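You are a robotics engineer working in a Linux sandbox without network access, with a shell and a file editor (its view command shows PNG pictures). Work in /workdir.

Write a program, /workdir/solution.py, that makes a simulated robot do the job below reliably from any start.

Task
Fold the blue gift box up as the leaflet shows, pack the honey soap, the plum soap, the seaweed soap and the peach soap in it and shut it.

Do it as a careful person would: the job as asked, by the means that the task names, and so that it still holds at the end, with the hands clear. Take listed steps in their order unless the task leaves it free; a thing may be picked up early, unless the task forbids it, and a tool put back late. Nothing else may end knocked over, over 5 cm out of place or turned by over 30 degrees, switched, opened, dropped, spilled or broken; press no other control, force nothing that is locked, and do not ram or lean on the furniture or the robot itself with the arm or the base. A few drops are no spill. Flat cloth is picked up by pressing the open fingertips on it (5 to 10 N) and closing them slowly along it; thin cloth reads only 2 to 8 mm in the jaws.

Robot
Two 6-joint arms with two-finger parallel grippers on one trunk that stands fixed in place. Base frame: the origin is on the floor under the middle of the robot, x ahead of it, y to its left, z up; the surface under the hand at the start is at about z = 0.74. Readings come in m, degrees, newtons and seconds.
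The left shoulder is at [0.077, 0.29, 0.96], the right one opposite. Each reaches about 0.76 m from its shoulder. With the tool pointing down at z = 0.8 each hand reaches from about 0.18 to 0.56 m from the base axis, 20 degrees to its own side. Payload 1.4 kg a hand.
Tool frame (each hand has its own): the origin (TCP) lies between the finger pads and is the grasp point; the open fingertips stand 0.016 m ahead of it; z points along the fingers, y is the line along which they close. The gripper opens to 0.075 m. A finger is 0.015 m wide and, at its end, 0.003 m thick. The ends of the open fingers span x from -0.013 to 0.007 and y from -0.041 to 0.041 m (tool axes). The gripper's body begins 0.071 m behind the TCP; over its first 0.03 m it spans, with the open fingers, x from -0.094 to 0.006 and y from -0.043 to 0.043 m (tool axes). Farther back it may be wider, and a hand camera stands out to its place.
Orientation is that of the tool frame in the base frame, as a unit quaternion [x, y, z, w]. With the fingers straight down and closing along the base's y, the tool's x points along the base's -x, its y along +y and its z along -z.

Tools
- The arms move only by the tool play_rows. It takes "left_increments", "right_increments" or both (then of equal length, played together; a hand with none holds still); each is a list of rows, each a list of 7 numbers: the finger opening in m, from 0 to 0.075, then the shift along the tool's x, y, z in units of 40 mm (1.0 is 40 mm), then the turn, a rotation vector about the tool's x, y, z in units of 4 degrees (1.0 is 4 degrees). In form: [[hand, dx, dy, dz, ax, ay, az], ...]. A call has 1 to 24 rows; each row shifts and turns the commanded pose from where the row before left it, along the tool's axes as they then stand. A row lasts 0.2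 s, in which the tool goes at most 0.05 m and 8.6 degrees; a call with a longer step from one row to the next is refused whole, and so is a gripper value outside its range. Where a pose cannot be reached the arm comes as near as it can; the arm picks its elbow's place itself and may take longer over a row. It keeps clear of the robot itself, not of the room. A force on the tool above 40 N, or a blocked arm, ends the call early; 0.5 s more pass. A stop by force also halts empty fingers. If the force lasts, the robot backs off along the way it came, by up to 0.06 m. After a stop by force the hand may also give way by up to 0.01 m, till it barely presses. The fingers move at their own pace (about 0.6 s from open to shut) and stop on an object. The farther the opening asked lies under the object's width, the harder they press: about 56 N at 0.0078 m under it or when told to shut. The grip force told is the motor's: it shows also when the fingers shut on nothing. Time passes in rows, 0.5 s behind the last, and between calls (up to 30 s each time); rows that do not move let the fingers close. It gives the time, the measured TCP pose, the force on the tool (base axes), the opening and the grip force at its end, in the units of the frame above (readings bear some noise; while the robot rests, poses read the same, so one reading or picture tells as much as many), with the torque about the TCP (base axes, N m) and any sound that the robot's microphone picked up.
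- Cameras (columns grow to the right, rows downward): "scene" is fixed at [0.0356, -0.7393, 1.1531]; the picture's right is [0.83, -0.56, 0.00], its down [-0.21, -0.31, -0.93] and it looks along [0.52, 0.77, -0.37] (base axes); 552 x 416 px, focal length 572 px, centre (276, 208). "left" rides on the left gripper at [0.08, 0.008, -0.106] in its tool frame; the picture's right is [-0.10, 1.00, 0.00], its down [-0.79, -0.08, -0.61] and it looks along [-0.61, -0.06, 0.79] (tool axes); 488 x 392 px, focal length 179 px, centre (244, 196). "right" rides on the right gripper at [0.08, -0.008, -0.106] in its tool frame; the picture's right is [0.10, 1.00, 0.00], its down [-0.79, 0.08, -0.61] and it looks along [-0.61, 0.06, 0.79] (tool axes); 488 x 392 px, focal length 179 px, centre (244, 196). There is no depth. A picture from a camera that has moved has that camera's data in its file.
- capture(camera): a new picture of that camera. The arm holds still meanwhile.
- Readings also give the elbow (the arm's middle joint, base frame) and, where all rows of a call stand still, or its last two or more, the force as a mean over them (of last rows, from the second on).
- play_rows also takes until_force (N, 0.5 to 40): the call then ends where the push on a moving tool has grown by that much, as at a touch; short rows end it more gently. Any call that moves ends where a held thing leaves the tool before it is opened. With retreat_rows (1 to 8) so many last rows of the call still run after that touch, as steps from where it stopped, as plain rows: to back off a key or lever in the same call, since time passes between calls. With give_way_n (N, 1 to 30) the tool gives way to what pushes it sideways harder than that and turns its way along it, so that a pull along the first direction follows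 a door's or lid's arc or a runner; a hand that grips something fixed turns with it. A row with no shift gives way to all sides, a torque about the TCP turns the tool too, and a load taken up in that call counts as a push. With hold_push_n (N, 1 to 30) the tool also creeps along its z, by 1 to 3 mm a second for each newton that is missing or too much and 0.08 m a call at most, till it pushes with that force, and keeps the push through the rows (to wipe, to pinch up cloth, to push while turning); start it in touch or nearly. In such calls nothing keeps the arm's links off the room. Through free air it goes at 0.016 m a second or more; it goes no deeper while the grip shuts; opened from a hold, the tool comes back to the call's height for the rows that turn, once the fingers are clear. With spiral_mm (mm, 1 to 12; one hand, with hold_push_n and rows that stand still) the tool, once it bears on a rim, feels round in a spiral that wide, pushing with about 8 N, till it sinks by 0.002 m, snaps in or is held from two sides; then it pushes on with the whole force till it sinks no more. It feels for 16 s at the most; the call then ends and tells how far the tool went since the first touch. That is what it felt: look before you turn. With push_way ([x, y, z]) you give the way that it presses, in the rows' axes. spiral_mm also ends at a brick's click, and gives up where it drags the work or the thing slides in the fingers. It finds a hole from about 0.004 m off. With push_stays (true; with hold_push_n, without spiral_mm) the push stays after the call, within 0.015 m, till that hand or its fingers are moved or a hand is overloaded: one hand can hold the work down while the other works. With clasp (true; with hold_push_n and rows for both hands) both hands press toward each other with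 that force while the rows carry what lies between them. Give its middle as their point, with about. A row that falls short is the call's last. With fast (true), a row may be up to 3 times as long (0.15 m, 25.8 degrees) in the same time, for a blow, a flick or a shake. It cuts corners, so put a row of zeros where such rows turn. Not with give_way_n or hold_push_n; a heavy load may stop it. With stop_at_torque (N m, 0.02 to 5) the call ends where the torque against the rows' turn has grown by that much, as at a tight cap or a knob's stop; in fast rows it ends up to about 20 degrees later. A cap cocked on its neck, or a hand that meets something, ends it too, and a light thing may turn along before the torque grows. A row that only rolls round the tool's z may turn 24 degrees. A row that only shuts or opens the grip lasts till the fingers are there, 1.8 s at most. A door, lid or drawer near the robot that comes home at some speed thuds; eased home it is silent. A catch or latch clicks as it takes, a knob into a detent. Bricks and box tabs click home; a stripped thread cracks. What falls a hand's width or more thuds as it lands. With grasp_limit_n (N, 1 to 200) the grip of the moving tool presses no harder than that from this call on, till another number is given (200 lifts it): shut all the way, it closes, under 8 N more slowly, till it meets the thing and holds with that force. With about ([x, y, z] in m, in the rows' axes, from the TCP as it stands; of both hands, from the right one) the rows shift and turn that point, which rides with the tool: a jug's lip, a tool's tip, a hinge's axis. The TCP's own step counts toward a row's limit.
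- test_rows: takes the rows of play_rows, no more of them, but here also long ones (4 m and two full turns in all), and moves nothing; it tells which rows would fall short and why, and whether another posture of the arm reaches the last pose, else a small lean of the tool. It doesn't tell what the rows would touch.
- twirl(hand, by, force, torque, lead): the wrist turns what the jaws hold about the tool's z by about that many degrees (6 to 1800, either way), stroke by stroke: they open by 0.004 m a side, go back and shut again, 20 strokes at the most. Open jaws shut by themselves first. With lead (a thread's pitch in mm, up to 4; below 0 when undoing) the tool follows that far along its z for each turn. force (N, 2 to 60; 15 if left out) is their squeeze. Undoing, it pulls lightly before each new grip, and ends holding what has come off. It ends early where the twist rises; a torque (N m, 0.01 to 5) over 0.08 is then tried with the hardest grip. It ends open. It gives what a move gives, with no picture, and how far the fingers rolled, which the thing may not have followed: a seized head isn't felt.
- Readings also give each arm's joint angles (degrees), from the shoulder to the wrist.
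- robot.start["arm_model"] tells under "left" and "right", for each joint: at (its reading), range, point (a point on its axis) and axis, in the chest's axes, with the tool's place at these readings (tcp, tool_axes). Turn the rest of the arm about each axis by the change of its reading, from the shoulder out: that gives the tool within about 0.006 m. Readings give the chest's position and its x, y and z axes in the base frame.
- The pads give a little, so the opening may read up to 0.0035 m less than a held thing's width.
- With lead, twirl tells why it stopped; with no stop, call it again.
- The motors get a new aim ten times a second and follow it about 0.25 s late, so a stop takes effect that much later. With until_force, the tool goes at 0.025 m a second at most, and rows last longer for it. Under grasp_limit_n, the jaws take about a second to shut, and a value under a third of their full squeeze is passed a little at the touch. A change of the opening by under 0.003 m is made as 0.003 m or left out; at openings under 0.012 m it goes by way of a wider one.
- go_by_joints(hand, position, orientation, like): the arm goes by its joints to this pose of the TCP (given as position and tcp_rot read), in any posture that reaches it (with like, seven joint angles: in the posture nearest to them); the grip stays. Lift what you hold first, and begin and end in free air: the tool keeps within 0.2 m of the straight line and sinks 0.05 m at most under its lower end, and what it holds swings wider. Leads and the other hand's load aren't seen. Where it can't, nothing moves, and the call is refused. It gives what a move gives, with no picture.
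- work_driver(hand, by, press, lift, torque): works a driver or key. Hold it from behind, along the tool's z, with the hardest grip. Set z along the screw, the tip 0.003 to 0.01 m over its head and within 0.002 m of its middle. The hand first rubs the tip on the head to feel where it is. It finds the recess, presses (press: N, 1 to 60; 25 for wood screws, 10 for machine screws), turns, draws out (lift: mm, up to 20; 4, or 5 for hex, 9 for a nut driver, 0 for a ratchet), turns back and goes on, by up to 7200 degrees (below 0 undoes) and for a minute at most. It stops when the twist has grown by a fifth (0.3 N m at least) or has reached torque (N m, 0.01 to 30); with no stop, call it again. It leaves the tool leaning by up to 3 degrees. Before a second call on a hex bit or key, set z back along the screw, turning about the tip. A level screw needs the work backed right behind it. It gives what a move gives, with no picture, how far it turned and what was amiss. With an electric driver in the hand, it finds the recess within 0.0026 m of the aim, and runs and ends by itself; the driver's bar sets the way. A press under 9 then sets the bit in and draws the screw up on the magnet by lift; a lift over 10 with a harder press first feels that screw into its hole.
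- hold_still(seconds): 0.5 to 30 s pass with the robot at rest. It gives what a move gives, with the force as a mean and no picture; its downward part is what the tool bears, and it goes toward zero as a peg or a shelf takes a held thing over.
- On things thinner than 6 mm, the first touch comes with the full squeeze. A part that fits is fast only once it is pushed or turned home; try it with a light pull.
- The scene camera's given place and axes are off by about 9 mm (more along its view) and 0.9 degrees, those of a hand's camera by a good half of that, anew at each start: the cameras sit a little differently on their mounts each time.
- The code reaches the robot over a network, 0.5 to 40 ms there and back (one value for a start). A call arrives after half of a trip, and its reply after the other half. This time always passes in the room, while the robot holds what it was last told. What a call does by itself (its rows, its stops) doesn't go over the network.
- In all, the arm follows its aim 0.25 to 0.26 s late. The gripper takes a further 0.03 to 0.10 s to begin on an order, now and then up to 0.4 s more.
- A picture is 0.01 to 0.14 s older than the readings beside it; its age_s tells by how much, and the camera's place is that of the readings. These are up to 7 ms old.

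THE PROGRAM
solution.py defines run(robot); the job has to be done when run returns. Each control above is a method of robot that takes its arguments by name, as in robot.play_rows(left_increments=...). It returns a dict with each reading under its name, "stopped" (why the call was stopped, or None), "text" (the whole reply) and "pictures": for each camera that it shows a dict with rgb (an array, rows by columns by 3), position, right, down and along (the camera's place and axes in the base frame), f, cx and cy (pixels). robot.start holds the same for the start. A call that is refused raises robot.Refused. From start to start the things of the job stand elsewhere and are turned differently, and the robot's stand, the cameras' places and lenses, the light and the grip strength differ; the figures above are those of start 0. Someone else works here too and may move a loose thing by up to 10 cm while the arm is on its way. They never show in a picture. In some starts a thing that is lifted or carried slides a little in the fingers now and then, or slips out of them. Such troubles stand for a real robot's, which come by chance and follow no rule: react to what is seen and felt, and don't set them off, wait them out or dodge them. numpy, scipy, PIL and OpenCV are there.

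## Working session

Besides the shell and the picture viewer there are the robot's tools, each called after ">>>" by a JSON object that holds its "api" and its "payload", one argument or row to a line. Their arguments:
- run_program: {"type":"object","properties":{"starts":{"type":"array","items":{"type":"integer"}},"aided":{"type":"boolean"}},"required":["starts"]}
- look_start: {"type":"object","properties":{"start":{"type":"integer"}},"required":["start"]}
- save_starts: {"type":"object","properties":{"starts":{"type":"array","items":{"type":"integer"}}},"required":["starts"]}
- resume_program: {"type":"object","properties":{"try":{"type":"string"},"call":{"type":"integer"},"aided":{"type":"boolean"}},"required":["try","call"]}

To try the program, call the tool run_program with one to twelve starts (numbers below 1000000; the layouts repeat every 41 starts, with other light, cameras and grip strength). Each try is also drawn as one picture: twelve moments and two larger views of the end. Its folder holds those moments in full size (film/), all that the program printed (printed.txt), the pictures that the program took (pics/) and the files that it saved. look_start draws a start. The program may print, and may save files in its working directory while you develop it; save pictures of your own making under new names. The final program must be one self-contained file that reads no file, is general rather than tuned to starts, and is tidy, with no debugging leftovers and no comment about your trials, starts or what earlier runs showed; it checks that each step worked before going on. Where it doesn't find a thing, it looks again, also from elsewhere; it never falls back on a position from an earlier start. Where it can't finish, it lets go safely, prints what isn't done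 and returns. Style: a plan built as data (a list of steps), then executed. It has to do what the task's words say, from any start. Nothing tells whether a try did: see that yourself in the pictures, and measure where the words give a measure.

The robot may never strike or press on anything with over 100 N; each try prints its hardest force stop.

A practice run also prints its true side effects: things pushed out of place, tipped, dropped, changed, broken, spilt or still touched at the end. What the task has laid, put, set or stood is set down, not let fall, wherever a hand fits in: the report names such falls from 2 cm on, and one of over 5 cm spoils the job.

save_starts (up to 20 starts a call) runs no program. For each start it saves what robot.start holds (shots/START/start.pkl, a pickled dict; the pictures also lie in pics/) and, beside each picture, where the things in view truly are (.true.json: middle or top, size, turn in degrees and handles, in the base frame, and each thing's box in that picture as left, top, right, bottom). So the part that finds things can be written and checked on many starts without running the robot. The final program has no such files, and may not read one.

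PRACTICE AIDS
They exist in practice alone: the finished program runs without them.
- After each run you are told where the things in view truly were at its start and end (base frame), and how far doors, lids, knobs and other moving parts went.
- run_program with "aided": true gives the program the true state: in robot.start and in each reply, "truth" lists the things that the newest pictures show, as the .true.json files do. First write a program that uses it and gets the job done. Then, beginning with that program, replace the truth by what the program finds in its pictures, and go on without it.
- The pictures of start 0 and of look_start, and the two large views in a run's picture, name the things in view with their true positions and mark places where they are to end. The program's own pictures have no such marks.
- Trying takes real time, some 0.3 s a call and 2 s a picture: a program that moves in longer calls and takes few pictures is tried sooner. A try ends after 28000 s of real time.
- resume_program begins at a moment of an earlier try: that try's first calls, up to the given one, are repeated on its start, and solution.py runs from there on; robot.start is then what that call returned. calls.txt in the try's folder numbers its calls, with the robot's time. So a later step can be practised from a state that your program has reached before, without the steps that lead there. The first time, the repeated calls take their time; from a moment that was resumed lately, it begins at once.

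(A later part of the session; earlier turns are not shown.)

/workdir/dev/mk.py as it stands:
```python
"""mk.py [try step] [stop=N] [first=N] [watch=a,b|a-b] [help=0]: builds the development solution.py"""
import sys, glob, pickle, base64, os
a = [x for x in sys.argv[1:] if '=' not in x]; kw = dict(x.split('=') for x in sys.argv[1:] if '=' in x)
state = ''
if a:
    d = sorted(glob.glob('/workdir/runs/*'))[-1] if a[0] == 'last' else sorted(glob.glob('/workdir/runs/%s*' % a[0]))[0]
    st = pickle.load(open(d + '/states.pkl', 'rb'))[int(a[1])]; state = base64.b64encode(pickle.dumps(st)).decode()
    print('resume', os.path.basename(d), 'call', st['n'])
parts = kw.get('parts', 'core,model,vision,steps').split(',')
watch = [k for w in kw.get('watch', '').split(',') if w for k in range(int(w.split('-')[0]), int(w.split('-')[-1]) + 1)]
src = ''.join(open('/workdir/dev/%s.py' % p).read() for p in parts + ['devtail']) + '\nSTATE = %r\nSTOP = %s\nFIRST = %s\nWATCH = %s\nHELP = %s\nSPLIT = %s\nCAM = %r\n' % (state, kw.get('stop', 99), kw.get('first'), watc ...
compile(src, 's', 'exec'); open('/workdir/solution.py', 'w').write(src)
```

```bash
cd /workdir; cat dev/vision.py
```

```text
# Seeing: the box's edges are matched with those in the pictures.
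NAMES = list(PANELS)
FOLDS = NAMES[1:]
CAMERAS = HANDS + ('scene',)
CUBE = np.array([(x, y, z) for x in (-1, 1) for y in (-1, 1) for z in (-1, 1)], float)
BALL = np.r_[CUBE * 0.65, np.eye(3) * 1.1, -np.eye(3) * 1.1]
BLUE = 0.19


def hangs_on(name, fold):
    return name is not None and (name == fold or hangs_on(PANELS[name][0], fold))


def panel_sides():
    """Each panel as half planes, and points along its sides with their outward way and their panel's number."""
    planes, points, ways, owners = np.zeros((len(NAMES), 8, 3)), [], [], []
    for k, name in enumerate(NAMES):
        outline = np.array(PANELS[name][3])
        for i, (a, b) in enumerate(zip(outline, np.roll(outline, -1, 0))):
            way = (b - a)[::-1] * (1, -1) / np.linalg.norm(b - a)
            way *= np.sign(way @ (a - outline.mean(0)))
            planes[k, i] = *way, -way @ a
            count = max(1, round(np.linalg.norm(b - a) / 0.006))
            points += [(*(a + (b - a) * (j + 0.5) / count), 0) for j in range(count)]
            ways += [(*way, 0)] * count
            owners += [k] * count
    return planes, np.array(points), np.array(ways), np.array(owners)


PLANES, EDGE_POINTS, EDGE_WAYS, EDGE_OWNERS = panel_sides()
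HANGS = np.array([[hangs_on(name, fold) for fold in FOLDS] for name in NAMES])


def spin_about(points, axes):
    """The motions (shift at the origin, turn) of one degree about these axes."""
    return np.radians(np.c_[np.cross(points, axes), axes])


def free_motions(point, axes):
    return np.r_[np.c_[axes.T, np.zeros((3, 3))], spin_about(np.tile(point, (3, 1)), axes.T)]


def block(low, high):
    return (vec(*low) + high) / 2 + CUBE * (vec(*high) - low) / 2


def arm_hulls(rig, hand, own):
    """Convex bodies that cover an arm, each as points. Its own camera does not see itself."""
    p, R, joints, _ = rig.pose(hand)
    half = rig.opening(hand) / 2
    finger = np.r_[block((-0.006, half - 0.003, 0.01), (0.011, half + 0.007, 0.02)),
                   block((-0.09, half - 0.003, -0.075), (0.011, half + 0.031, -0.062))]
    parts = [finger, finger @ MIRROR, block((-0.098, -0.07, -0.135), (0.012, 0.07, -0.068))]
    parts += [] if own else [block((0, -0.028, -0.138), (0.105, 0.028, -0.082))]
    links = [np.r_[a + r * BALL, b + r * BALL] for a, b, r in zip(joints, joints[1:], (0.06, 0.06, 0.05, 0.048, 0.04))]
    return [p + part @ R.T for part in parts] + links


class View:
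    """One picture, with how its camera stood and what the arms hide in it."""

    def __init__(self, rig, camera, picture):
        self.camera, self.arm = camera, rig.arm.get(camera)
        self.f, self.centre = picture['f'], vec(picture['cx'], picture['cy']) - 0.5
        p = np.array(picture['position'])
        R = Rotation.from_matrix(np.array([picture[k] for k in ('right', 'down', 'along')]).T).as_matrix()
        if self.arm:
            self.q = rig.joints(camera)
            self.shares = self.arm.error_shares(self.q)
            tool, axes = self.arm.forward(self.q)[:2]
            p, R = axes.T @ (p - tool), axes.T @ R
        self.mount = p, R
        self.rgb = cv2.GaussianBlur(picture['rgb'].astype(np.float32), (0, 0), 0.6)
        red, _, blue = np.moveaxis(self.rgb, 2, 0)
        self.layers = np.dstack([(blue - red) / (blue + red + 20), np.log(self.rgb.mean(2) + 10), np.ones_like(red)])
        self.hulls = [hull for hand in HANDS for hull in arm_hulls(rig, hand, hand == camera)]

    def place(self, errors, play=np.zeros(6)):
        """Sets where the camera stands, and how each of its errors (mount, then arm) and its play move it."""
        p, R = self.mount
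        p, R = p + R @ errors[:3], R @ turned(np.radians(errors[3:6]))
        arm = np.zeros((7, 6))
        if self.arm:
            tool, axes, points, joint_axes = self.arm.forward(self.q + self.shares @ errors[6:])
            p, R, arm = tool + axes @ p, axes @ R, self.shares.T @ spin_about(points, joint_axes)
        pivot, turn = p + R[:, 2] * (0.14 if self.arm else 0.9), turned(np.radians(play[3:]))
        self.p, self.R = pivot + play[:3] + turn @ (p - pivot), turn @ R
        self.motions = np.r_[free_motions(self.p, self.R), arm, free_motions(pivot, np.eye(3))]

    def project(self, points):
        seen = (points - self.p) @ self.R
        return self.centre + self.f * seen[..., :2] / np.maximum(seen[..., 2:], 1e-3)

    def rays(self, pixels):
        return np.insert((pixels - self.centre) / self.f, 2, 1, axis=-1) @ self.R.T

    def cover(self, hulls):
        """The pixels that these convex bodies take."""
        mask = np.zeros(self.rgb.shape[:2], np.uint8)
        for hull in hulls:
            depth = (hull - self.p) @ self.R[:, 2] - 0.01
            near, far, ahead = hull[depth <= 0, None], hull[depth > 0], depth[depth > 0]
            cuts = far + (near - far) * (ahead / (ahead - depth[depth <= 0, None]))[..., None]
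            if len(far):
                pixels = self.project(np.r_[far, cuts.reshape(-1, 3)])
                cv2.fillConvexPoly(mask, cv2.convexHull(pixels.round().astype(np.int32)), 1)
        return mask > 0

    def mask_arms(self):
        self.layers[..., 2] = ~self.cover(self.hulls)

    def sample(self, pixels):
        return cv2.remap(self.layers, pixels.astype(np.float32), None, cv2.INTER_LINEAR)

    def ground(self):
        """Blueness, light and whether it is in sight, for each cell of the board's level."""
        return np.moveaxis(self.sample(self.project(GROUND)), 2, 0)

    def edges(self, frames, reach):
        """The box's edge points that should show: their number, place, pixel and outward normal, whether they stand
        against the background, how much of an edge the picture has along each normal, and whether it is blue within."""
        Rs, ts = frames
        eye = np.einsum('kij,ki->kj', Rs, self.p - ts)
        face = CARD * (eye[:, 2] > CARD / 2)
        R = Rs[EDGE_OWNERS]
        points = np.einsum('nij,nj->ni', R, EDGE_POINTS) + ts[EDGE_OWNERS] + R[:, :, 2] * face[EDGE_OWNERS, None]
        way = np.einsum('nij,nj->ni', R, EDGE_WAYS)
        pixels = self.project(points)
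        normal = (self.project(points + 1e-4 * np.cross(R[:, :, 2], way)) - pixels)[:, ::-1] * (1, -1)
        normal *= np.sign(((self.project(points + 1e-4 * way) - pixels) * normal).sum(1))[:, None]
        normal /= np.linalg.norm(normal, axis=1)[:, None] + 1e-12
        ids = np.flatnonzero(((points - self.p) @ self.R[:, 2] > 0.03) & (self.sample(pixels[None])[0, :, 2] > 0.99))
        rays = self.rays(np.r_[pixels[ids] - 3 * normal[ids], pixels[ids] + 3 * normal[ids]]) @ Rs
        depth = (face - eye[:, 2])[:, None] / (rays[..., 2] + 1e-12)
        hits = np.insert(eye[:, None, :2] + depth[..., None] * rays[..., :2], 2, 1, axis=2)
        depth[(depth < 0) | ((hits @ PLANES.transpose(0, 2, 1)).max(2) > 0)] = np.inf
        inner, outer = np.where(np.isinf(depth.min(0)), -1, depth.argmin(0)).reshape(2, -1)
        flush = (abs((Rs[inner, :, 2] * Rs[outer, :, 2]).sum(1)) > 0.9) & (outer >= 0)
        flush &= abs(((points[ids] - ts[outer]) * Rs[outer, :, 2]).sum(1) - face[outer]) < 0.002
        keep = (inner == EDGE_OWNERS[ids]) & ~flush
        ids, clear = ids[keep], outer[keep, None] < 0
        lines = pixels[ids, None] + normal[ids, None] * np.arange(-reach - 3, reach + 4)[:, None]
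        blue, light, free = np.moveaxis(self.sample(lines) if len(ids) else np.zeros((0, 2 * reach + 7, 3)), 2, 0)
        within, beyond = blue[:, :-6], blue[:, 6:]
        strength = np.where(clear, (blue[:, 2:-4] - blue[:, 4:-2]) / 0.12 * (within - beyond > 0.1) * (beyond < BLUE),
                            abs(light[:, 2:-4] - light[:, 4:-2]) / 0.12 * (beyond > BLUE))
        strength *= (within > BLUE) & (free[:, :-6] > 0.99) & (free[:, 6:] > 0.99)
        keep = (free[:, reach] > 0.99) & (free[:, reach + 6] > 0.99)
        ids = ids[keep]
        return ids, points[ids], pixels[ids], normal[ids], clear[keep, 0], strength[keep], within[keep, reach] > BLUE


class Sight:
    """What is known of the box (x, y, yaw, then its folds) and of the cameras' and arms' errors."""
    ERRORS = {'left': vec(0.002, 0.002, 0.007, 0.4, 0.4, 0.4, 0.7, 1.2, 1.8, 3, 1.2, 2, 2.5),
              'scene': vec(0.006, 0.006, 0.012, 0.7, 0.7, 0.7, *[1e-6] * 7)}
    ERRORS['right'] = ERRORS['left']
    PLAY = {'left': np.repeat((0.0012, 0.3), 3), 'right': np.repeat((0.0012, 0.3), 3), 'scene': np.repeat((0.001, 0.05), 3)}

    def __init__(self):
        self.box = np.zeros(3 + len(FOLDS))
        self.errors = {camera: np.zeros(13) for camera in CAMERAS}

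    def __getitem__(self, fold):
        return self.box[3 + FOLDS.index(fold)]

    def __setitem__(self, fold, angle):
        self.box[3 + FOLDS.index(fold)] = angle

    def pose(self):
        return vec(*self.box[:2], BOARD), rz(self.box[2])

    def frames(self):
        origin, axes = self.pose()
        Rs, ts = map(np.array, zip(*panel_frames(dict(zip(FOLDS, self.box[3:]))).values()))
        return axes @ Rs, origin + ts @ axes.T

    def motions(self, frames):
        creases = np.array([R @ (*PANELS[n][1], CARD / 2) + t for n, R, t in zip(NAMES, *frames)])
        axes = np.array([R @ (PANELS[n][2][1], -PANELS[n][2][0], 0) for n, R in zip(NAMES, frames[0])])
        return np.r_[free_motions(self.pose()[0], np.eye(3))[[0, 1, 5]], spin_about(creases[1:], axes[1:])]

    def fit(self, views, doubt, reaches, calibrate=False):
        """Moves the box, within its doubt, till its edges lie on the pictures'. Tells what doubt is left."""
        size = len(self.box)
        blocks = {camera: size + 13 * k + np.arange(13) for k, camera in enumerate(CAMERAS)}
        plays = size + 39 + np.arange(6 * len(views)).reshape(-1, 6)
        x = np.concatenate([self.box, *(self.errors[c] for c in CAMERAS), np.zeros(plays.size)])
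        expected = x.copy()
        expected[size:] *= not calibrate
        spread = np.concatenate([doubt, *(self.ERRORS[c] * (1 if calibrate else 1e-3) for c in CAMERAS),
                                 *(self.PLAY[view.camera] for view in views)])
        for reach in reaches:
            frames = self.frames()
            rows, misses, motions = [], [], self.motions(frames)
            for view, play in zip(views, plays):
                view.place(x[blocks[view.camera]], x[play])
                ids, points, pixels, normal, clear, strength, _ = view.edges(frames, reach)
                score = np.minimum(strength, 1.5) * (1 - 0.5 * abs(np.linspace(-1, 1, 2 * reach + 1)))
                near = abs(np.arange(2 * reach + 1) - score.argmax(1)[:, None]) <= 2
                weight = np.maximum(strength, 0) ** 3 * near + 1e-12
                miss = weight @ np.arange(-reach, reach + 1) / weight.sum(1)
                found = (score.max(1) > 0.35) & (clear | (reach < 8))
                depth = (points - view.p) @ view.R[:, 2]
                slope = np.c_[view.f * normal, -(normal * (pixels - view.centre)).sum(1)] @ view.R.T / depth[:, None]
                wrench = np.c_[slope, np.cross(points, slope)]
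                row = np.zeros((len(ids), len(x)))
                row[:, :size] = wrench @ motions.T
                row[:, 3:size] *= HANGS[EDGE_OWNERS[ids]]
                row[:, np.r_[blocks[view.camera], play]] = -wrench @ view.motions.T
                noise = np.hypot(np.where(clear, 1.0, 2.0), 0.0008 * view.f / depth)
                rows.append((row / noise[:, None])[found])
                misses.append(np.c_[miss / noise, miss][found])
            rows, misses, step = np.concatenate(rows) * spread, np.concatenate(misses), np.zeros(len(x))
            for scale in (1, 0.5, 0.3, 0.3):
                left = (misses[:, 0] - rows @ step) * misses[:, 1] / (misses[:, 0] + 1e-12)
                weighted = rows.T / (1 + (left / (scale * reach)) ** 2) ** 2 * min(1, 4 / reach) ** 2
                stiffness = weighted @ rows + np.eye(len(x))
                step = np.linalg.solve(stiffness, weighted @ misses[:, 0] + (expected - x) / spread)
            x += step * spread
            self.box, self.errors = x[:size].copy(), {c: x[blocks[c]] for c in CAMERAS}
        for view, play in zip(views, plays):
            view.place(x[blocks[view.camera]], x[play])
        return (spread * np.sqrt(np.diag(np.linalg.inv(stiffness))))[:size]

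    def support(self, views):
        """For each panel: how many of its edge points should show, how many do, and how many are not even blue."""
        frames, counts = self.frames(), np.zeros((3, len(NAMES)))
        for view in views:
            ids, *_, strength, blue = view.edges(frames, 2)
            for count, values in zip(counts, (np.ones(len(ids)), np.clip(strength.max(1), 0, 1), ~blue)):
                count += np.bincount(EDGE_OWNERS[ids], values, len(NAMES))
        return counts

    def agreement(self, views):
        return vec(-0.4, 1, -0.6) @ self.support(views).sum(1)

    def scan(self, views, fold, angles):
        """Sets a fold to the angle that agrees best with the pictures."""
        def trial(angle):
            self[fold] = angle
            return self.agreement(views)
        self[fold] = max(sorted(angles, key=lambda a: abs(a - self[fold])), key=trial)


CELL = 0.004
GROUND = np.dstack(np.meshgrid(np.arange(0.1, 0.85, CELL), np.arange(-0.65, 0.65, CELL), BOARD, indexing='ij'))
OUTLINE = np.array([(x, y, 0) for panel in PANELS.values() for x, y in panel[3]])


def draw_blank(cells, corner, origin, yaw):
    """Marks the flat blank in a map of cells that begins at that corner."""
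    for panel in PANELS.values():
        outline = (np.array(panel[3]) @ rz(yaw)[:2, :2].T + origin[:2] - corner[:2]) / CELL
        cv2.fillPoly(cells, [outline[:, ::-1].round().astype(np.int32)], 1)
    return cells


def find_blank(views):
    """Where the flat blank lies, roughly, by the blue on the board's level: x, y, yaw."""
    blue, seen = 0, 0.5
    for view in views:
        blueness, _, free = view.ground()
        blue, seen = blue + np.where(blueness > BLUE, 1, -1) * free, seen + free
    evidence = np.pad(blue / seen, 75).astype(np.float32)

    def best_place(yaw):
        shape = draw_blank(np.zeros((151, 151), np.float32), vec(0, 0), vec(75, 75) * CELL, yaw)
        score = cv2.matchTemplate(evidence, 2 * shape - cv2.dilate(shape, np.ones((11, 11))), cv2.TM_CCORR)
        return score.max(), *GROUND[np.unravel_index(score.argmax(), score.shape)][:2], yaw

    return max(map(best_place, range(-180, 180, 3)))[1:]


def board_end(view, middle):
    """How far ahead the dark board reaches, behind that point on it; 0 if the picture does not tell."""
    blueness, light, free = view.ground()
    ahead, aside = np.moveaxis(GROUND - middle, 2, 0)[:2]
    bare = (free > 0.99) & (blueness < BLUE) & (abs(aside) < 0.3)
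    if not (bare & (abs(ahead) < 0.15)).any():
        return 0
    bright = bare & (ahead > 0) & (light > np.median(light[bare & (abs(ahead) < 0.15)]) + 0.3)
    rows = np.flatnonzero(bright.sum(1) > 0.3 * bare.sum(1) + 8)
    return GROUND[rows[0], 0, 0] if len(rows) else 0


# The soaps: hue, its spread and the least saturation of the wrapping at either side of the white band.
SOAPS = {'honey': (48, 14, 0.42), 'plum': (278, 30, 0.2), 'seaweed': (102, 24, 0.26), 'peach': (5, 15, 0.2)}
SOAP_PARTS = [block((a, -0.018, -0.009), (b, 0.018, 0.009)) for a, b in ((-0.027, -0.01), (-0.01, 0.01), (0.01, 0.027))]


class SoapFinder:
    """Lays a soap's shape over the pixels of its colour."""

    def __init__(self, views, name):
        hue, spread, least = SOAPS[name]
        self.views, self.evidence = views, []
        for view in views:
            h, s, v = np.moveaxis(cv2.cvtColor(view.rgb, cv2.COLOR_RGB2HSV), 2, 0)
            self.evidence.append(np.where((abs(wrap(h - hue)) < spread) & (s > least) & (v > 25), 1, -1) * view.layers[..., 2])

    def match(self, centre, axes):
        """The pixels that agree with a soap there less those that do not, and the count of both."""
        total = np.zeros(2)
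        for view, evidence in zip(self.views, self.evidence):
            if (centre - view.p) @ view.R[:, 2] < 0.05:
                continue
            shape, eye = np.zeros(evidence.shape, np.uint8), (view.p - centre) @ axes[:, 0]
            for k in np.argsort([-abs(eye - x) for x in (-0.02, 0, 0.02)]):
                corners = (view.project(centre + SOAP_PARTS[k] @ axes.T) * 8).round().astype(np.int32)
                cv2.fillConvexPoly(shape, cv2.convexHull(corners), int(k != 1), shift=3)
            covered = evidence[shape.view(bool)]
            total += covered.sum(), abs(covered).sum()
        return total

    def refine(self, pose, x, steps):
        """Climbs from x to where pose(x) matches best. Tells the match, its quality and that x."""
        best = self.match(*pose(x))
        for scale in (1, 0.5, 0.25, 0.12):
            for _ in range(8):
                trials = [x + scale * step for step in np.r_[np.diag(steps), -np.diag(steps)] if step.any()]
                matches = np.array([self.match(*pose(trial)) for trial in trials])
                if matches[:, 0].max() <= best[0]:
                    break
                x, best = trials[matches[:, 0].argmax()], matches[matches[:, 0].argmax()]
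        return best[0], best[0] / (best[1] + 20), x

    @staticmethod
    def flat(x):
        return vec(*x[:2], x[3] + 0.009), rz(x[2])

    def settle(self, x):
        return self.refine(self.flat, x, (0.004, 0.004, 10, 0))

    def lying(self, floor):
        """Where the soap lies on that level (x, y, yaw, level), or None."""
        guesses = [vec(x + 0.018 * cos(a), y + 0.018 * sin(a), a, floor)
                   for x, y in self.patches(floor + 0.012) for a in range(0, 360, 30)]
        guesses.sort(key=lambda x: -self.match(*self.flat(x))[0])
        _, quality, x = max(map(self.settle, guesses[:3]), key=lambda fit: fit[0], default=(0, 0, None))
        return x if quality > 0.2 else None

    def patches(self, z):
        """Where the largest patches of the soap's colour would be at that height."""
        for view, evidence in zip(self.views, self.evidence):
            _, _, sizes, middles = cv2.connectedComponentsWithStats((evidence > 0).astype(np.uint8))
            for k in np.argsort(-sizes[1:, cv2.CC_STAT_AREA])[:6] + 1:
                ray = view.rays(middles[k])
                x, y, _ = view.p + ray * (z - view.p[2]) / min(ray[2], -1e-3)
                if sizes[k, cv2.CC_STAT_AREA] > 15 and 0.15 < x < 0.78 and abs(y) < 0.65:
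                    yield x, y
```

```bash
cd /workdir; python dev/mk.py help=0
```

```text
(no output)
```

>>> {"api": "run_program", "payload": {
  "starts": [0,6,12,18,27],
  "aided": true
}}

```text
start 0: the program ran to its end; ended at 93 s after 68 calls; force stops 0; side effects: none; picture: runs/086_start0/film.png
truly, at the start (base frame, m): blue gift box middle [0.458, -0.009, 0.75], turned -52.0 degrees; honey soap middle [0.442, 0.273, 0.758], turned -4.0 degrees; blue gift box inside top [0.461, -0.006, 0.751], turned -52.0 degrees; plum soap middle [0.526, -0.392, 0.758], turned -130.0 degrees; seaweed soap middle [0.425, 0.333, 0.758], turned 158.0 degrees; peach soap middle [0.56, -0.284, 0.758], turned 52.0 degrees; blue gift box left inner wall middle [0.342, 0.142, 0.75], turned to -0.0 degrees (shut 90.0, open 0.0); blue gift box left wall top middle [0.361, 0.117, 0.75], turned to -0.0 degrees (shut 90.0, open 0.0); blue gift box left outer wall middle [0.381, 0.091, 0.75], turned to 0.0 degrees (shut 90.0, open 0.0); blue gift box left front ear middle [0.319, 0.033, 0.75], turned to -0.0 degrees (shut 90.0, open 0.0); blue gift box left back ear middle [0.453, 0.136, 0.75], turned to 0.0 degrees (shut 90.0, open 0.0); blue gift box front wall middle [0.39, -0.061, 0.75], turned to 0.0 degrees (shut 90.0, open 0.0); blue gift box left lid wing middle [0.527, 0.184, 0.75], turned to 0.0 degrees (shut 90.0, open 0.0); blue gift box back wall middle [0.526, 0.044, 0.75], turned to -0.0 degrees (shut 90.0, open 0.0); blue gift box right front ear middle [0.463, -0.154, 0.75], turned to -0.0 degrees (shut 90.0, open 0.0); blue gift box lid middle [0.593, 0.096, 0.75], turned to 0.0 degrees (shut 90.0, open 0.0)
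truly, at the end (base frame, m): blue gift box middle [0.458, -0.009, 0.75], turned -52.0 degrees; honey soap middle [0.447, 0.279, 0.758], turned 2.0 degrees; blue gift box inside top [0.461, -0.006, 0.751], turned -52.0 degrees; plum soap middle [0.526, -0.392, 0.758], turned -130.0 degrees; seaweed soap middle [0.422, 0.315, 0.758], turned -178.0 degrees; peach soap middle [0.56, -0.284, 0.758], turned 52.0 degrees; blue gift box front wall middle [0.39, -0.061, 0.75], turned to 0.0 degrees (shut 90.0, open 0.0); blue gift box right front ear middle [0.463, -0.154, 0.75], turned to -0.0 degrees (shut 90.0, open 0.0); blue gift box left lid wing middle [0.527, 0.184, 0.75], turned to 0.0 degrees (shut 90.0, open 0.0); blue gift box left back ear middle [0.453, 0.136, 0.75], turned to 0.0 degrees (shut 90.0, open 0.0); blue gift box left front ear middle [0.319, 0.033, 0.75], turned to -0.0 degrees (shut 90.0, open 0.0); blue gift box left inner wall middle [0.342, 0.142, 0.75], turned to 0.0 degrees (shut 90.0, open 0.0); blue gift box right outer wall middle [0.535, -0.109, 0.75], turned to 0.0 degrees (shut 90.0, open 0.0); gift box work board middle [0.528, -0.06, 0.744], turned -90.0 degrees; blue gift box left wall top middle [0.361, 0.117, 0.75], turned to 0.0 degrees (shut 90.0, open 0.0); blue gift box right wall top middle [0.555, -0.134, 0.75], turned to 0.0 degrees (shut 90.0, open 0.0)
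truly, parts that move: blue gift box left inner wall turns from 90 (shut) to 0 (open) degrees: -0 at the start, -0 to -0 on the way, 0 at the end; blue gift box left wall top turns from 90 (shut) to 0 (open) degrees: -0 at the start, -0 to -0 on the way, 0 at the end; blue gift box left outer wall turns from 90 (shut) to 0 (open) degrees: 0 at the start, 0 to 0 on the way, 0 at the end; blue gift box left front ear turns from 90 (shut) to 0 (open) degrees: -0 at the start, -0 to -0 on the way, -0 at the end; blue gift box left back ear turns from 90 (shut) to 0 (open) degrees: 0 at the start, 0 to 0 on the way, 0 at the end; blue gift box front wall turns from 90 (shut) to 0 (open) degrees: 0 at the start, 0 to 0 on the way, 0 at the end; blue gift box left lid wing turns from 90 (shut) to 0 (open) degrees: 0 at the start, 0 to 0 on the way, 0 at the end; blue gift box back wall turns from 90 (shut) to 0 (open) degrees: -0 at the start, -0 to -0 on the way, -0 at the end

start 6: the program ran to its end; ended at 86 s after 80 calls; force stops 0; side effects: gift box is still touched; gift box lid is still touched; picture: runs/086_start6/film.png
truly, at the start (base frame, m): blue gift box middle [0.542, 0.102, 0.75], turned 91.0 degrees; honey soap middle [0.372, 0.481, 0.758], turned -152.0 degrees; blue gift box inside top [0.538, 0.102, 0.751], turned 91.0 degrees; plum soap middle [0.366, -0.282, 0.758], turned 74.0 degrees; seaweed soap middle [0.569, 0.394, 0.758], turned 0.0 degrees; peach soap middle [0.511, -0.234, 0.758], turned -65.0 degrees; blue gift box right lid wing middle [0.368, 0.209, 0.75], turned to 0.0 degrees (shut 90.0, open 0.0); blue gift box left lid wing middle [0.371, -0.011, 0.75], turned to 0.0 degrees (shut 90.0, open 0.0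); blue gift box tuck flap middle [0.289, 0.098, 0.75], turned to 0.0 degrees (shut 90.0, open 0.0); blue gift box right back ear middle [0.456, 0.219, 0.75], turned to 0.0 degrees (shut 90.0, open 0.0); blue gift box lid middle [0.371, 0.099, 0.75], turned to 0.0 degrees (shut 90.0, open 0.0); blue gift box left back ear middle [0.459, -0.017, 0.75], turned to 0.0 degrees (shut 90.0, open 0.0); blue gift box back wall middle [0.456, 0.101, 0.75], turned to -0.0 degrees (shut 90.0, open 0.0); gift box work board middle [0.478, 0.09, 0.744], turned -90.0 degrees; blue gift box right outer wall middle [0.54, 0.228, 0.75], turned to 0.0 degrees (shut 90.0, open 0.0); blue gift box right wall top middle [0.539, 0.26, 0.75], turned to -0.0 degrees (shut 90.0, open 0.0)
truly, at the end (base frame, m): blue gift box middle [0.506, 0.094, 0.75], turned 142.0 degrees; honey soap middle [0.372, 0.481, 0.758], turned -152.0 degrees; blue gift box inside top [0.503, 0.091, 0.751], turned 142.0 degrees; plum soap middle [0.412, -0.376, 0.749], turned 69.0 degrees; seaweed soap middle [0.569, 0.394, 0.758], turned 0.0 degrees; peach soap middle [0.46, -0.288, 0.758], turned -110.0 degrees; blue gift box back wall middle [0.453, 0.026, 0.75], turned to -0.0 degrees (shut 90.0, open 0.0); blue gift box lid middle [0.401, -0.041, 0.75], turned to 0.0 degrees (shut 90.0, open 0.0); gift box work board middle [0.478, 0.09, 0.744], turned -90.0 degrees; blue gift box right outer wall middle [0.406, 0.171, 0.75], turned to 0.0 degrees (shut 90.0, open 0.0); blue gift box right back ear middle [0.36, 0.1, 0.75], turned to 0.1 degrees (shut 90.0, open 0.0); blue gift box right wall top middle [0.381, 0.191, 0.75], turned to 0.0 degrees (shut 90.0, open 0.0); blue gift box left lid wing middle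 [0.487, -0.11, 0.75], turned to 0.1 degrees (shut 90.0, open 0.0); blue gift box left back ear middle [0.547, -0.045, 0.75], turned to 0.0 degrees (shut 90.0, open 0.0); blue gift box right inner wall middle [0.355, 0.211, 0.75], turned to -0.0 degrees (shut 90.0, open 0.0); blue gift box right front ear middle [0.464, 0.233, 0.75], turned to 0.0 degrees (shut 90.0, open 0.0)
truly, parts that move: blue gift box right lid wing turns from 90 (shut) to 0 (open) degrees: 0 at the start, 0 to 0.1 on the way, 0.1 at the end; blue gift box left lid wing turns from 90 (shut) to 0 (open) degrees: 0 at the start, 0 to 0.1 on the way, 0.1 at the end; blue gift box tuck flap turns from 90 (shut) to 0 (open) degrees: 0 at the start, 0 to 0 on the way, -0 at the end; blue gift box right back ear turns from 90 (shut) to 0 (open) degrees: 0 at the start, 0 to 0.1 on the way, 0.1 at the end; blue gift box lid turns from 90 (shut) to 0 (open) degrees: 0 at the start, 0 to 0.1 on the way, 0 at the end; blue gift box left back ear turns from 90 (shut) to 0 (open) degrees: 0 at the start, 0 to 0 on the way, 0 at the end; blue gift box back wall turns from 90 (shut) to 0 (open) degrees: -0 at the start, -0 to -0 on the way, -0 at the end; blue gift box right outer wall turns from 90 (shut) to 0 (open) degrees: 0 at the start, 0 to 0 on the way, 0 at the end

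start 12: the program ran to its end; ended at 497 s after 311 calls; force stops 0; side effects: gift box lid is still touched; picture: runs/086_start12/film.png
truly, at the start (base frame, m): blue gift box middle [0.344, 0.14, 0.75], turned -90.0 degrees; honey soap middle [0.436, 0.338, 0.758], turned -27.0 degrees; blue gift box inside top [0.348, 0.14, 0.751], turned -90.0 degrees; plum soap middle [0.226, -0.179, 0.758], turned -140.0 degrees; seaweed soap middle [0.447, 0.517, 0.758], turned 63.0 degrees; peach soap middle [0.358, -0.182, 0.758], turned 113.0 degrees; blue gift box left wall top middle [0.344, 0.298, 0.75], turned to -0.0 degrees (shut 90.0, open 0.0); blue gift box right front ear middle [0.26, 0.022, 0.75], turned to -0.0 degrees (shut 90.0, open 0.0); blue gift box left inner wall middle [0.344, 0.33, 0.75], turned to -0.0 degrees (shut 90.0, open 0.0); blue gift box left outer wall middle [0.344, 0.266, 0.75], turned to 0.0 degrees (shut 90.0, open 0.0); blue gift box left front ear middle [0.26, 0.258, 0.75], turned to -0.0 degrees (shut 90.0, open 0.0); blue gift box right wall top middle [0.344, -0.018, 0.75], turned to -0.0 degrees (shut 90.0, open 0.0); blue gift box right outer wall middle [0.344, 0.014, 0.75], turned to 0.0 degrees (shut 90.0, open 0.0); blue gift box right inner wall middle [0.344, -0.05, 0.75], turned to -0.0 degrees (shut 90.0, open 0.0); blue gift box left back ear middle [0.428, 0.258, 0.75], turned to 0.0 degrees (shut 90.0, open 0.0); blue gift box front wall middle [0.258, 0.14, 0.75], turned to 0.0 degrees (shut 90.0, open 0.0)
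truly, at the end (base frame, m): blue gift box middle [0.378, -0.003, 0.75], turned -92.0 degrees; honey soap middle [0.519, 0.337, 0.758], turned -69.0 degrees; blue gift box inside top [0.382, -0.003, 0.751], turned -92.0 degrees; plum soap middle [0.227, -0.179, 0.758], turned -140.0 degrees; peach soap middle [0.409, -0.349, 0.749], turned 90.0 degrees; blue gift box lid middle [0.549, -0.009, 0.75], turned to 0.0 degrees (shut 90.0, open 0.0); blue gift box left lid wing middle [0.554, 0.101, 0.75], turned to 0.2 degrees (shut 90.0, open 0.0); blue gift box right lid wing middle [0.546, -0.119, 0.75], turned to 0.3 degrees (shut 90.0, open 0.0); blue gift box tuck flap middle [0.63, -0.012, 0.75], turned to 0.1 degrees (shut 90.0, open 0.0); blue gift box back wall middle [0.464, -0.006, 0.75], turned to -0.0 degrees (shut 90.0, open 0.0); blue gift box right back ear middle [0.457, -0.124, 0.75], turned to 0.0 degrees (shut 90.0, open 0.0); blue gift box left back ear middle [0.467, 0.112, 0.75], turned to 0.1 degrees (shut 90.0, open 0.0); gift box work board middle [0.428, 0.14, 0.744], turned -90.0 degrees; blue gift box right inner wall middle [0.37, -0.191, 0.76], turned to 15.9 degrees (shut 90.0, open 0.0); blue gift box right wall top middle [0.372, -0.161, 0.75], turned to 4.0 degrees (shut 90.0, open 0.0); blue gift box right outer wall middle [0.373, -0.128, 0.75], turned to -0.0 degrees (shut 90.0, open 0.0)
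truly, parts that move: blue gift box left wall top turns from 90 (shut) to 0 (open) degrees: -0 at the start, -1.5 to 15.5 on the way, 1.6 at the end; blue gift box right front ear turns from 90 (shut) to 0 (open) degrees: -0 at the start, -0 to -0 on the way, 0 at the end; blue gift box left inner wall turns from 90 (shut) to 0 (open) degrees: -0 at the start, -0 to 52.5 on the way, 22.1 at the end; blue gift box left outer wall turns from 90 (shut) to 0 (open) degrees: 0 at the start, 0 to 0.9 on the way, 0 at the end; blue gift box left front ear turns from 90 (shut) to 0 (open) degrees: -0 at the start, -0 to -0 on the way, 0 at the end; blue gift box right wall top turns from 90 (shut) to 0 (open) degrees: -0 at the start, -1.5 to 18.6 on the way, 4 at the end; blue gift box right outer wall turns from 90 (shut) to 0 (open) degrees: 0 at the start, 0 to 2.8 on the way, -0 at the end; blue gift box right inner wall turns from 90 (shut) to 0 (open) degrees: -0 at the start, -0 to 41.5 on the way, 15.9 at the end

start 18: the program ran to its end; ended at 912 s after 573 calls; force stops 0; side effects: gift box lid is still touched; gift box flap is still touched; picture: runs/086_start18/film.png
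truly, at the start (base frame, m): blue gift box middle [0.394, 0.04, 0.75], turned -90.0 degrees; honey soap middle [0.407, 0.422, 0.758], turned -142.0 degrees; blue gift box inside top [0.398, 0.04, 0.751], turned -90.0 degrees; plum soap middle [0.303, -0.264, 0.758], turned 176.0 degrees; seaweed soap middle [0.523, 0.336, 0.758], turned 36.0 degrees; peach soap middle [0.548, -0.184, 0.758], turned 7.0 degrees; blue gift box left front ear middle [0.31, 0.158, 0.75], turned to -0.0 degrees (shut 90.0, open 0.0); blue gift box left outer wall middle [0.394, 0.166, 0.75], turned to 0.0 degrees (shut 90.0, open 0.0); blue gift box left wall top middle [0.394, 0.198, 0.75], turned to -0.0 degrees (shut 90.0, open 0.0); blue gift box left inner wall middle [0.394, 0.23, 0.75], turned to -0.0 degrees (shut 90.0, open 0.0); blue gift box front wall middle [0.308, 0.04, 0.75], turned to 0.0 degrees (shut 90.0, open 0.0); blue gift box right front ear middle [0.31, -0.078, 0.75], turned to -0.0 degrees (shut 90.0, open 0.0); blue gift box right outer wall middle [0.394, -0.086, 0.75], turned to 0.0 degrees (shut 90.0, open 0.0); blue gift box right wall top middle [0.394, -0.118, 0.75], turned to -0.0 degrees (shut 90.0, open 0.0); blue gift box left back ear middle [0.478, 0.158, 0.75], turned to 0.0 degrees (shut 90.0, open 0.0); blue gift box right inner wall middle [0.394, -0.15, 0.75], turned to -0.0 degrees (shut 90.0, open 0.0)
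truly, at the end (base frame, m): blue gift box middle [0.42, -0.198, 0.764], turned -164.0 degrees; honey soap middle [0.479, -0.187, 0.765], turned 104.0 degrees; blue gift box inside top [0.421, -0.201, 0.765], turned -164.0 degrees; plum soap middle [0.365, -0.216, 0.782], turned 106.0 degrees; blue gift box tuck flap middle [0.456, -0.235, 0.936], turned to 88.3 degrees (shut 90.0, open 0.0); blue gift box lid middle [0.453, -0.255, 0.877], turned to -8.1 degrees (shut 90.0, open 0.0); blue gift box right lid wing middle [0.362, -0.258, 0.894], turned to 84.2 degrees (shut 90.0, open 0.0); blue gift box left lid wing middle [0.534, -0.21, 0.869], turned to 83.0 degrees (shut 90.0, open 0.0); blue gift box back wall middle [0.44, -0.251, 0.794], turned to 89.2 degrees (shut 90.0, open 0.0); blue gift box right wall top middle [0.339, -0.22, 0.836], turned to 93.2 degrees (shut 90.0, open 0.0); blue gift box right inner wall middle [0.337, -0.221, 0.806], turned to 86.1 degrees (shut 90.0, open 0.0); blue gift box right outer wall middle [0.333, -0.222, 0.807], turned to 89.6 degrees (shut 90.0, open 0.0); blue gift box left wall top middle [0.517, -0.169, 0.81], turned to 96.8 degrees (shut 90.0, open 0.0); blue gift box front wall middle [0.408, -0.142, 0.793], turned to 89.5 degrees (shut 90.0, open 0.0); blue gift box left back ear middle [0.522, -0.201, 0.779], turned to 89.5 degrees (shut 90.0, open 0.0); blue gift box left inner wall middle [0.511, -0.171, 0.781], turned to 83.5 degrees (shut 90.0, open 0.0)
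truly, parts that move: blue gift box left front ear turns from 90 (shut) to 0 (open) degrees: -0 at the start, -78.1 to 172 on the way, 89.5 at the end; blue gift box left outer wall turns from 90 (shut) to 0 (open) degrees: 0 at the start, 0 to 90.5 on the way, 89.6 at the end; blue gift box left wall top turns from 90 (shut) to 0 (open) degrees: -0 at the start, -1.5 to 96.8 on the way, 96.8 at the end; blue gift box left inner wall turns from 90 (shut) to 0 (open) degrees: -0 at the start, -0 to 117.5 on the way, 83.5 at the end; blue gift box front wall turns from 90 (shut) to 0 (open) degrees: 0 at the start, 0 to 165.3 on the way, 89.5 at the end; blue gift box right front ear turns from 90 (shut) to 0 (open) degrees: -0 at the start, -78.1 to 172 on the way, 89.5 at the end; blue gift box right outer wall turns from 90 (shut) to 0 (open) degrees: 0 at the start, 0 to 90.4 on the way, 89.6 at the end; blue gift box right wall top turns from 90 (shut) to 0 (open) degrees: -0 at the start, -0.4 to 95.8 on the way, 93.2 at the end

start 27: the program ran to its end; ended at 147 s after 223 calls; force stops 0; side effects: none; picture: runs/086_start27/film.png
truly, at the start (base frame, m): blue gift box middle [0.316, 0.03, 0.75], turned -104.0 degrees; honey soap middle [0.376, 0.336, 0.758], turned 139.0 degrees; blue gift box inside top [0.32, 0.029, 0.751], turned -104.0 degrees; plum soap middle [0.442, -0.32, 0.758], turned 119.0 degrees; seaweed soap middle [0.453, 0.296, 0.758], turned 78.0 degrees; peach soap middle [0.344, -0.306, 0.758], turned -77.0 degrees; blue gift box left outer wall middle [0.346, 0.152, 0.75], turned to 0.0 degrees (shut 90.0, open 0.0); blue gift box left front ear middle [0.263, 0.165, 0.75], turned to -0.0 degrees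 (shut 90.0, open 0.0); blue gift box left wall top middle [0.354, 0.184, 0.75], turned to -0.0 degrees (shut 90.0, open 0.0); blue gift box left inner wall middle [0.362, 0.214, 0.75], turned to -0.0 degrees (shut 90.0, open 0.0); blue gift box front wall middle [0.233, 0.051, 0.75], turned to 0.0 degrees (shut 90.0, open 0.0); blue gift box left back ear middle [0.426, 0.124, 0.75], turned to 0.0 degrees (shut 90.0, open 0.0); gift box work board middle [0.378, 0.04, 0.744], turned -90.0 degrees; blue gift box back wall middle [0.4, 0.009, 0.75], turned to -0.0 degrees (shut 90.0, open 0.0); blue gift box right outer wall middle [0.286, -0.092, 0.75], turned to 0.0 degrees (shut 90.0, open 0.0); blue gift box right wall top middle [0.278, -0.124, 0.75], turned to -0.0 degrees (shut 90.0, open 0.0)
truly, at the end (base frame, m): blue gift box middle [0.336, 0.006, 0.75], turned -95.0 degrees; honey soap middle [0.376, 0.336, 0.758], turned 139.0 degrees; blue gift box inside top [0.34, 0.005, 0.751], turned -95.0 degrees; plum soap middle [0.442, -0.32, 0.758], turned 119.0 degrees; seaweed soap middle [0.453, 0.296, 0.758], turned 78.0 degrees; peach soap middle [0.536, -0.299, 0.758], turned -110.0 degrees; blue gift box left outer wall middle [0.347, 0.131, 0.75], turned to 0.0 degrees (shut 90.0, open 0.0); blue gift box right outer wall middle [0.325, -0.12, 0.75], turned to 0.0 degrees (shut 90.0, open 0.0); blue gift box left wall top middle [0.35, 0.163, 0.75], turned to 0.0 degrees (shut 90.0, open 0.0); blue gift box right wall top middle [0.322, -0.152, 0.75], turned to 0.0 degrees (shut 90.0, open 0.0); blue gift box right back ear middle [0.41, -0.119, 0.75], turned to 0.0 degrees (shut 90.0, open 0.0); blue gift box left back ear middle [0.431, 0.116,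 0.75], turned to 0.0 degrees (shut 90.0, open 0.0); blue gift box left inner wall middle [0.353, 0.195, 0.75], turned to -0.0 degrees (shut 90.0, open 0.0); blue gift box right inner wall middle [0.319, -0.184, 0.75], turned to 0.0 degrees (shut 90.0, open 0.0); gift box work board middle [0.378, 0.04, 0.744], turned -90.0 degrees; blue gift box left front ear middle [0.262, 0.131, 0.75], turned to 0.0 degrees (shut 90.0, open 0.0)
truly, parts that move: blue gift box left outer wall turns from 90 (shut) to 0 (open) degrees: 0 at the start, 0 to 0 on the way, 0 at the end; blue gift box left front ear turns from 90 (shut) to 0 (open) degrees: -0 at the start, -0 to -0 on the way, 0 at the end; blue gift box left wall top turns from 90 (shut) to 0 (open) degrees: -0 at the start, -0 to -0 on the way, 0 at the end; blue gift box left inner wall turns from 90 (shut) to 0 (open) degrees: -0 at the start, -0 to -0 on the way, -0 at the end; blue gift box front wall turns from 90 (shut) to 0 (open) degrees: 0 at the start, 0 to 0.1 on the way, 0.1 at the end; blue gift box left back ear turns from 90 (shut) to 0 (open) degrees: 0 at the start, 0 to 0 on the way, 0 at the end; blue gift box back wall turns from 90 (shut) to 0 (open) degrees: -0 at the start, -0 to -0 on the way, 0 at the end; blue gift box right outer wall turns from 90 (shut) to 0 (open) degrees: 0 at the start, 0 to 0.1 on the way, 0 at the end
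```

```bash
cd /workdir; for s in 0 6 27; do dev/L 086_start$s | tail -n 32; done
```

```text
== 086_start0
STEP 0 find the blank #0
  far 0.752 [-0.5 -0.3  0.9  2.4 -0.5 -1.2 -0.7] [ 0.7 -0.5  0.3  1.7  1.1  3.9  1.2]
STEP 1 make room on the left #25
FAILED Trouble('the soaps could not be set aside') []
  END  [[0.458, -0.009, 0.75], -52.0, 0]
== 086_start6
STEP 0 find the blank #0
  far 0.720 [-0.5 -0.1  0.3 -1.4 -0.4  1.9 -1.3] [-0.1 -1.3  1.6 -3.8 -0.7 -0.9  1.6]
STEP 1 make room on the left #25
STEP 2 make room on the right #27
STEP 3 slide the blank into place #51
  L#57 t71 drag:801 (533 100 -155.8) [ 6.4 -1.3  0.2] q0.94/396
  L#61 t73 drag:801 (520 100 -147.1) [ 6.5 -1.8 -0.1] q0.94/412
  L#65 t74 drag:801 (518 100 -146.3) [ 4.7 -2.5  0.7] q0.89/411
  L#71 t78 slide:787 (520 110 -137.2) [ 6.8 -0.3 -0.2] q0.97/589
  L#77 t86 drag:801 (409 112 -84.2) [-96.7  18.5  43.8] q0.00/1
FAILED Trouble('the box is not where it was expected') [('slide', 785), ('drag', 801)]
  END  [[0.506, 0.094, 0.75], 142.0, 0]
  L#74 t63 drag:801 (327 3 -5.1) [-7.5 -3.1 -0.1] q0.94/515
  L#80 t67 slide:787 (328 5 -5.0) [-6.8 -0.9 -0. ] q0.97/663
  L#86 t72 drag:801 (327 3 -5.1) [-7.5 -2.8 -0.1] q0.94/514
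  L#90 t74 drag:801 (328 3 -5.1) [-7.5 -3.1 -0.1] q0.94/513
  L#94 t75 drag:801 (328 3 -5.2) [-7.4 -3.2 -0.2] q0.94/513
  L#100 t78 slide:787 (328 5 -5.0) [-7.8 -0.7 -0. ] q0.97/662
  L#106 t84 drag:801 (328 3 -5.1) [-8.4 -3.  -0.1] q0.95/518
  L#110 t85 drag:801 (328 3 -5.1) [-8.3 -3.  -0.1] q0.94/515
  L#114 t86 drag:801 (328 3 -5.1) [-8.4 -3.1 -0.1] q0.94/514
  L#120 t90 slide:787 (328 5 -5.0) [-7.5 -1.2 -0. ] q0.97/664
  L#126 t95 drag:801 (328 3 -5.0) [-8.3 -2.7 -0. ] q0.94/517
  L#130 t96 drag:801 (328 3 -5.1) [-8.3 -2.9 -0.1] q0.94/516
  L#134 t97 drag:801 (328 3 -5.1) [-8.3 -3.  -0.1] q0.94/515
  L#140 t101 slide:787 (329 5 -5.0) [-7.5 -0.9  0. ] q0.97/661
  L#146 t106 drag:801 (328 3 -5.0) [-8.2 -2.7 -0. ] q0.94/515
  L#150 t108 drag:801 (328 3 -5.0) [-8.1 -3.  -0. ] q0.94/514
  L#154 t109 drag:801 (328 3 -5.0) [-8. -3. -0.] q0.94/513
  L#160 t112 slide:787 (328 6 -4.9) [-7.5 -0.4  0.1] q0.97/657
  L#166 t118 drag:801 (328 3 -5.0) [-8.  -2.8  0. ] q0.95/516
  L#170 t119 drag:801 (328 3 -5.0) [-8.1 -3.  -0. ] q0.94/514
  L#174 t120 drag:801 (328 3 -5.0) [-8.  -3.2 -0. ] q0.94/514
  L#180 t124 slide:787 (329 5 -4.9) [-7.3 -0.9  0.1] q0.97/659
  L#186 t129 drag:801 (328 3 -5.0) [-8.  -2.8 -0. ] q0.95/517
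  L#190 t130 drag:801 (328 3 -5.1) [-7.8 -3.  -0.1] q0.93/516
  L#194 t131 drag:801 (328 3 -5.0) [-7.9 -3.2 -0. ] q0.94/514
  L#200 t135 slide:787 (329 5 -4.9) [-7.5 -0.9  0.1] q0.97/654
  L#206 t140 drag:801 (328 3 -5.0) [-7.9 -2.8 -0. ] q0.95/514
  L#210 t142 drag:801 (328 3 -5.0) [-8.  -3.2 -0. ] q0.94/515
  L#214 t143 drag:801 (328 3 -5.0) [-7.8 -3.2 -0. ] q0.94/515
  L#220 t146 slide:787 (329 5 -4.9) [-7.4 -0.8  0.1] q0.97/655
FAILED Trouble('the box would not slide into place') []
  END  [[0.336, 0.006, 0.75], -95.0, 0]
```

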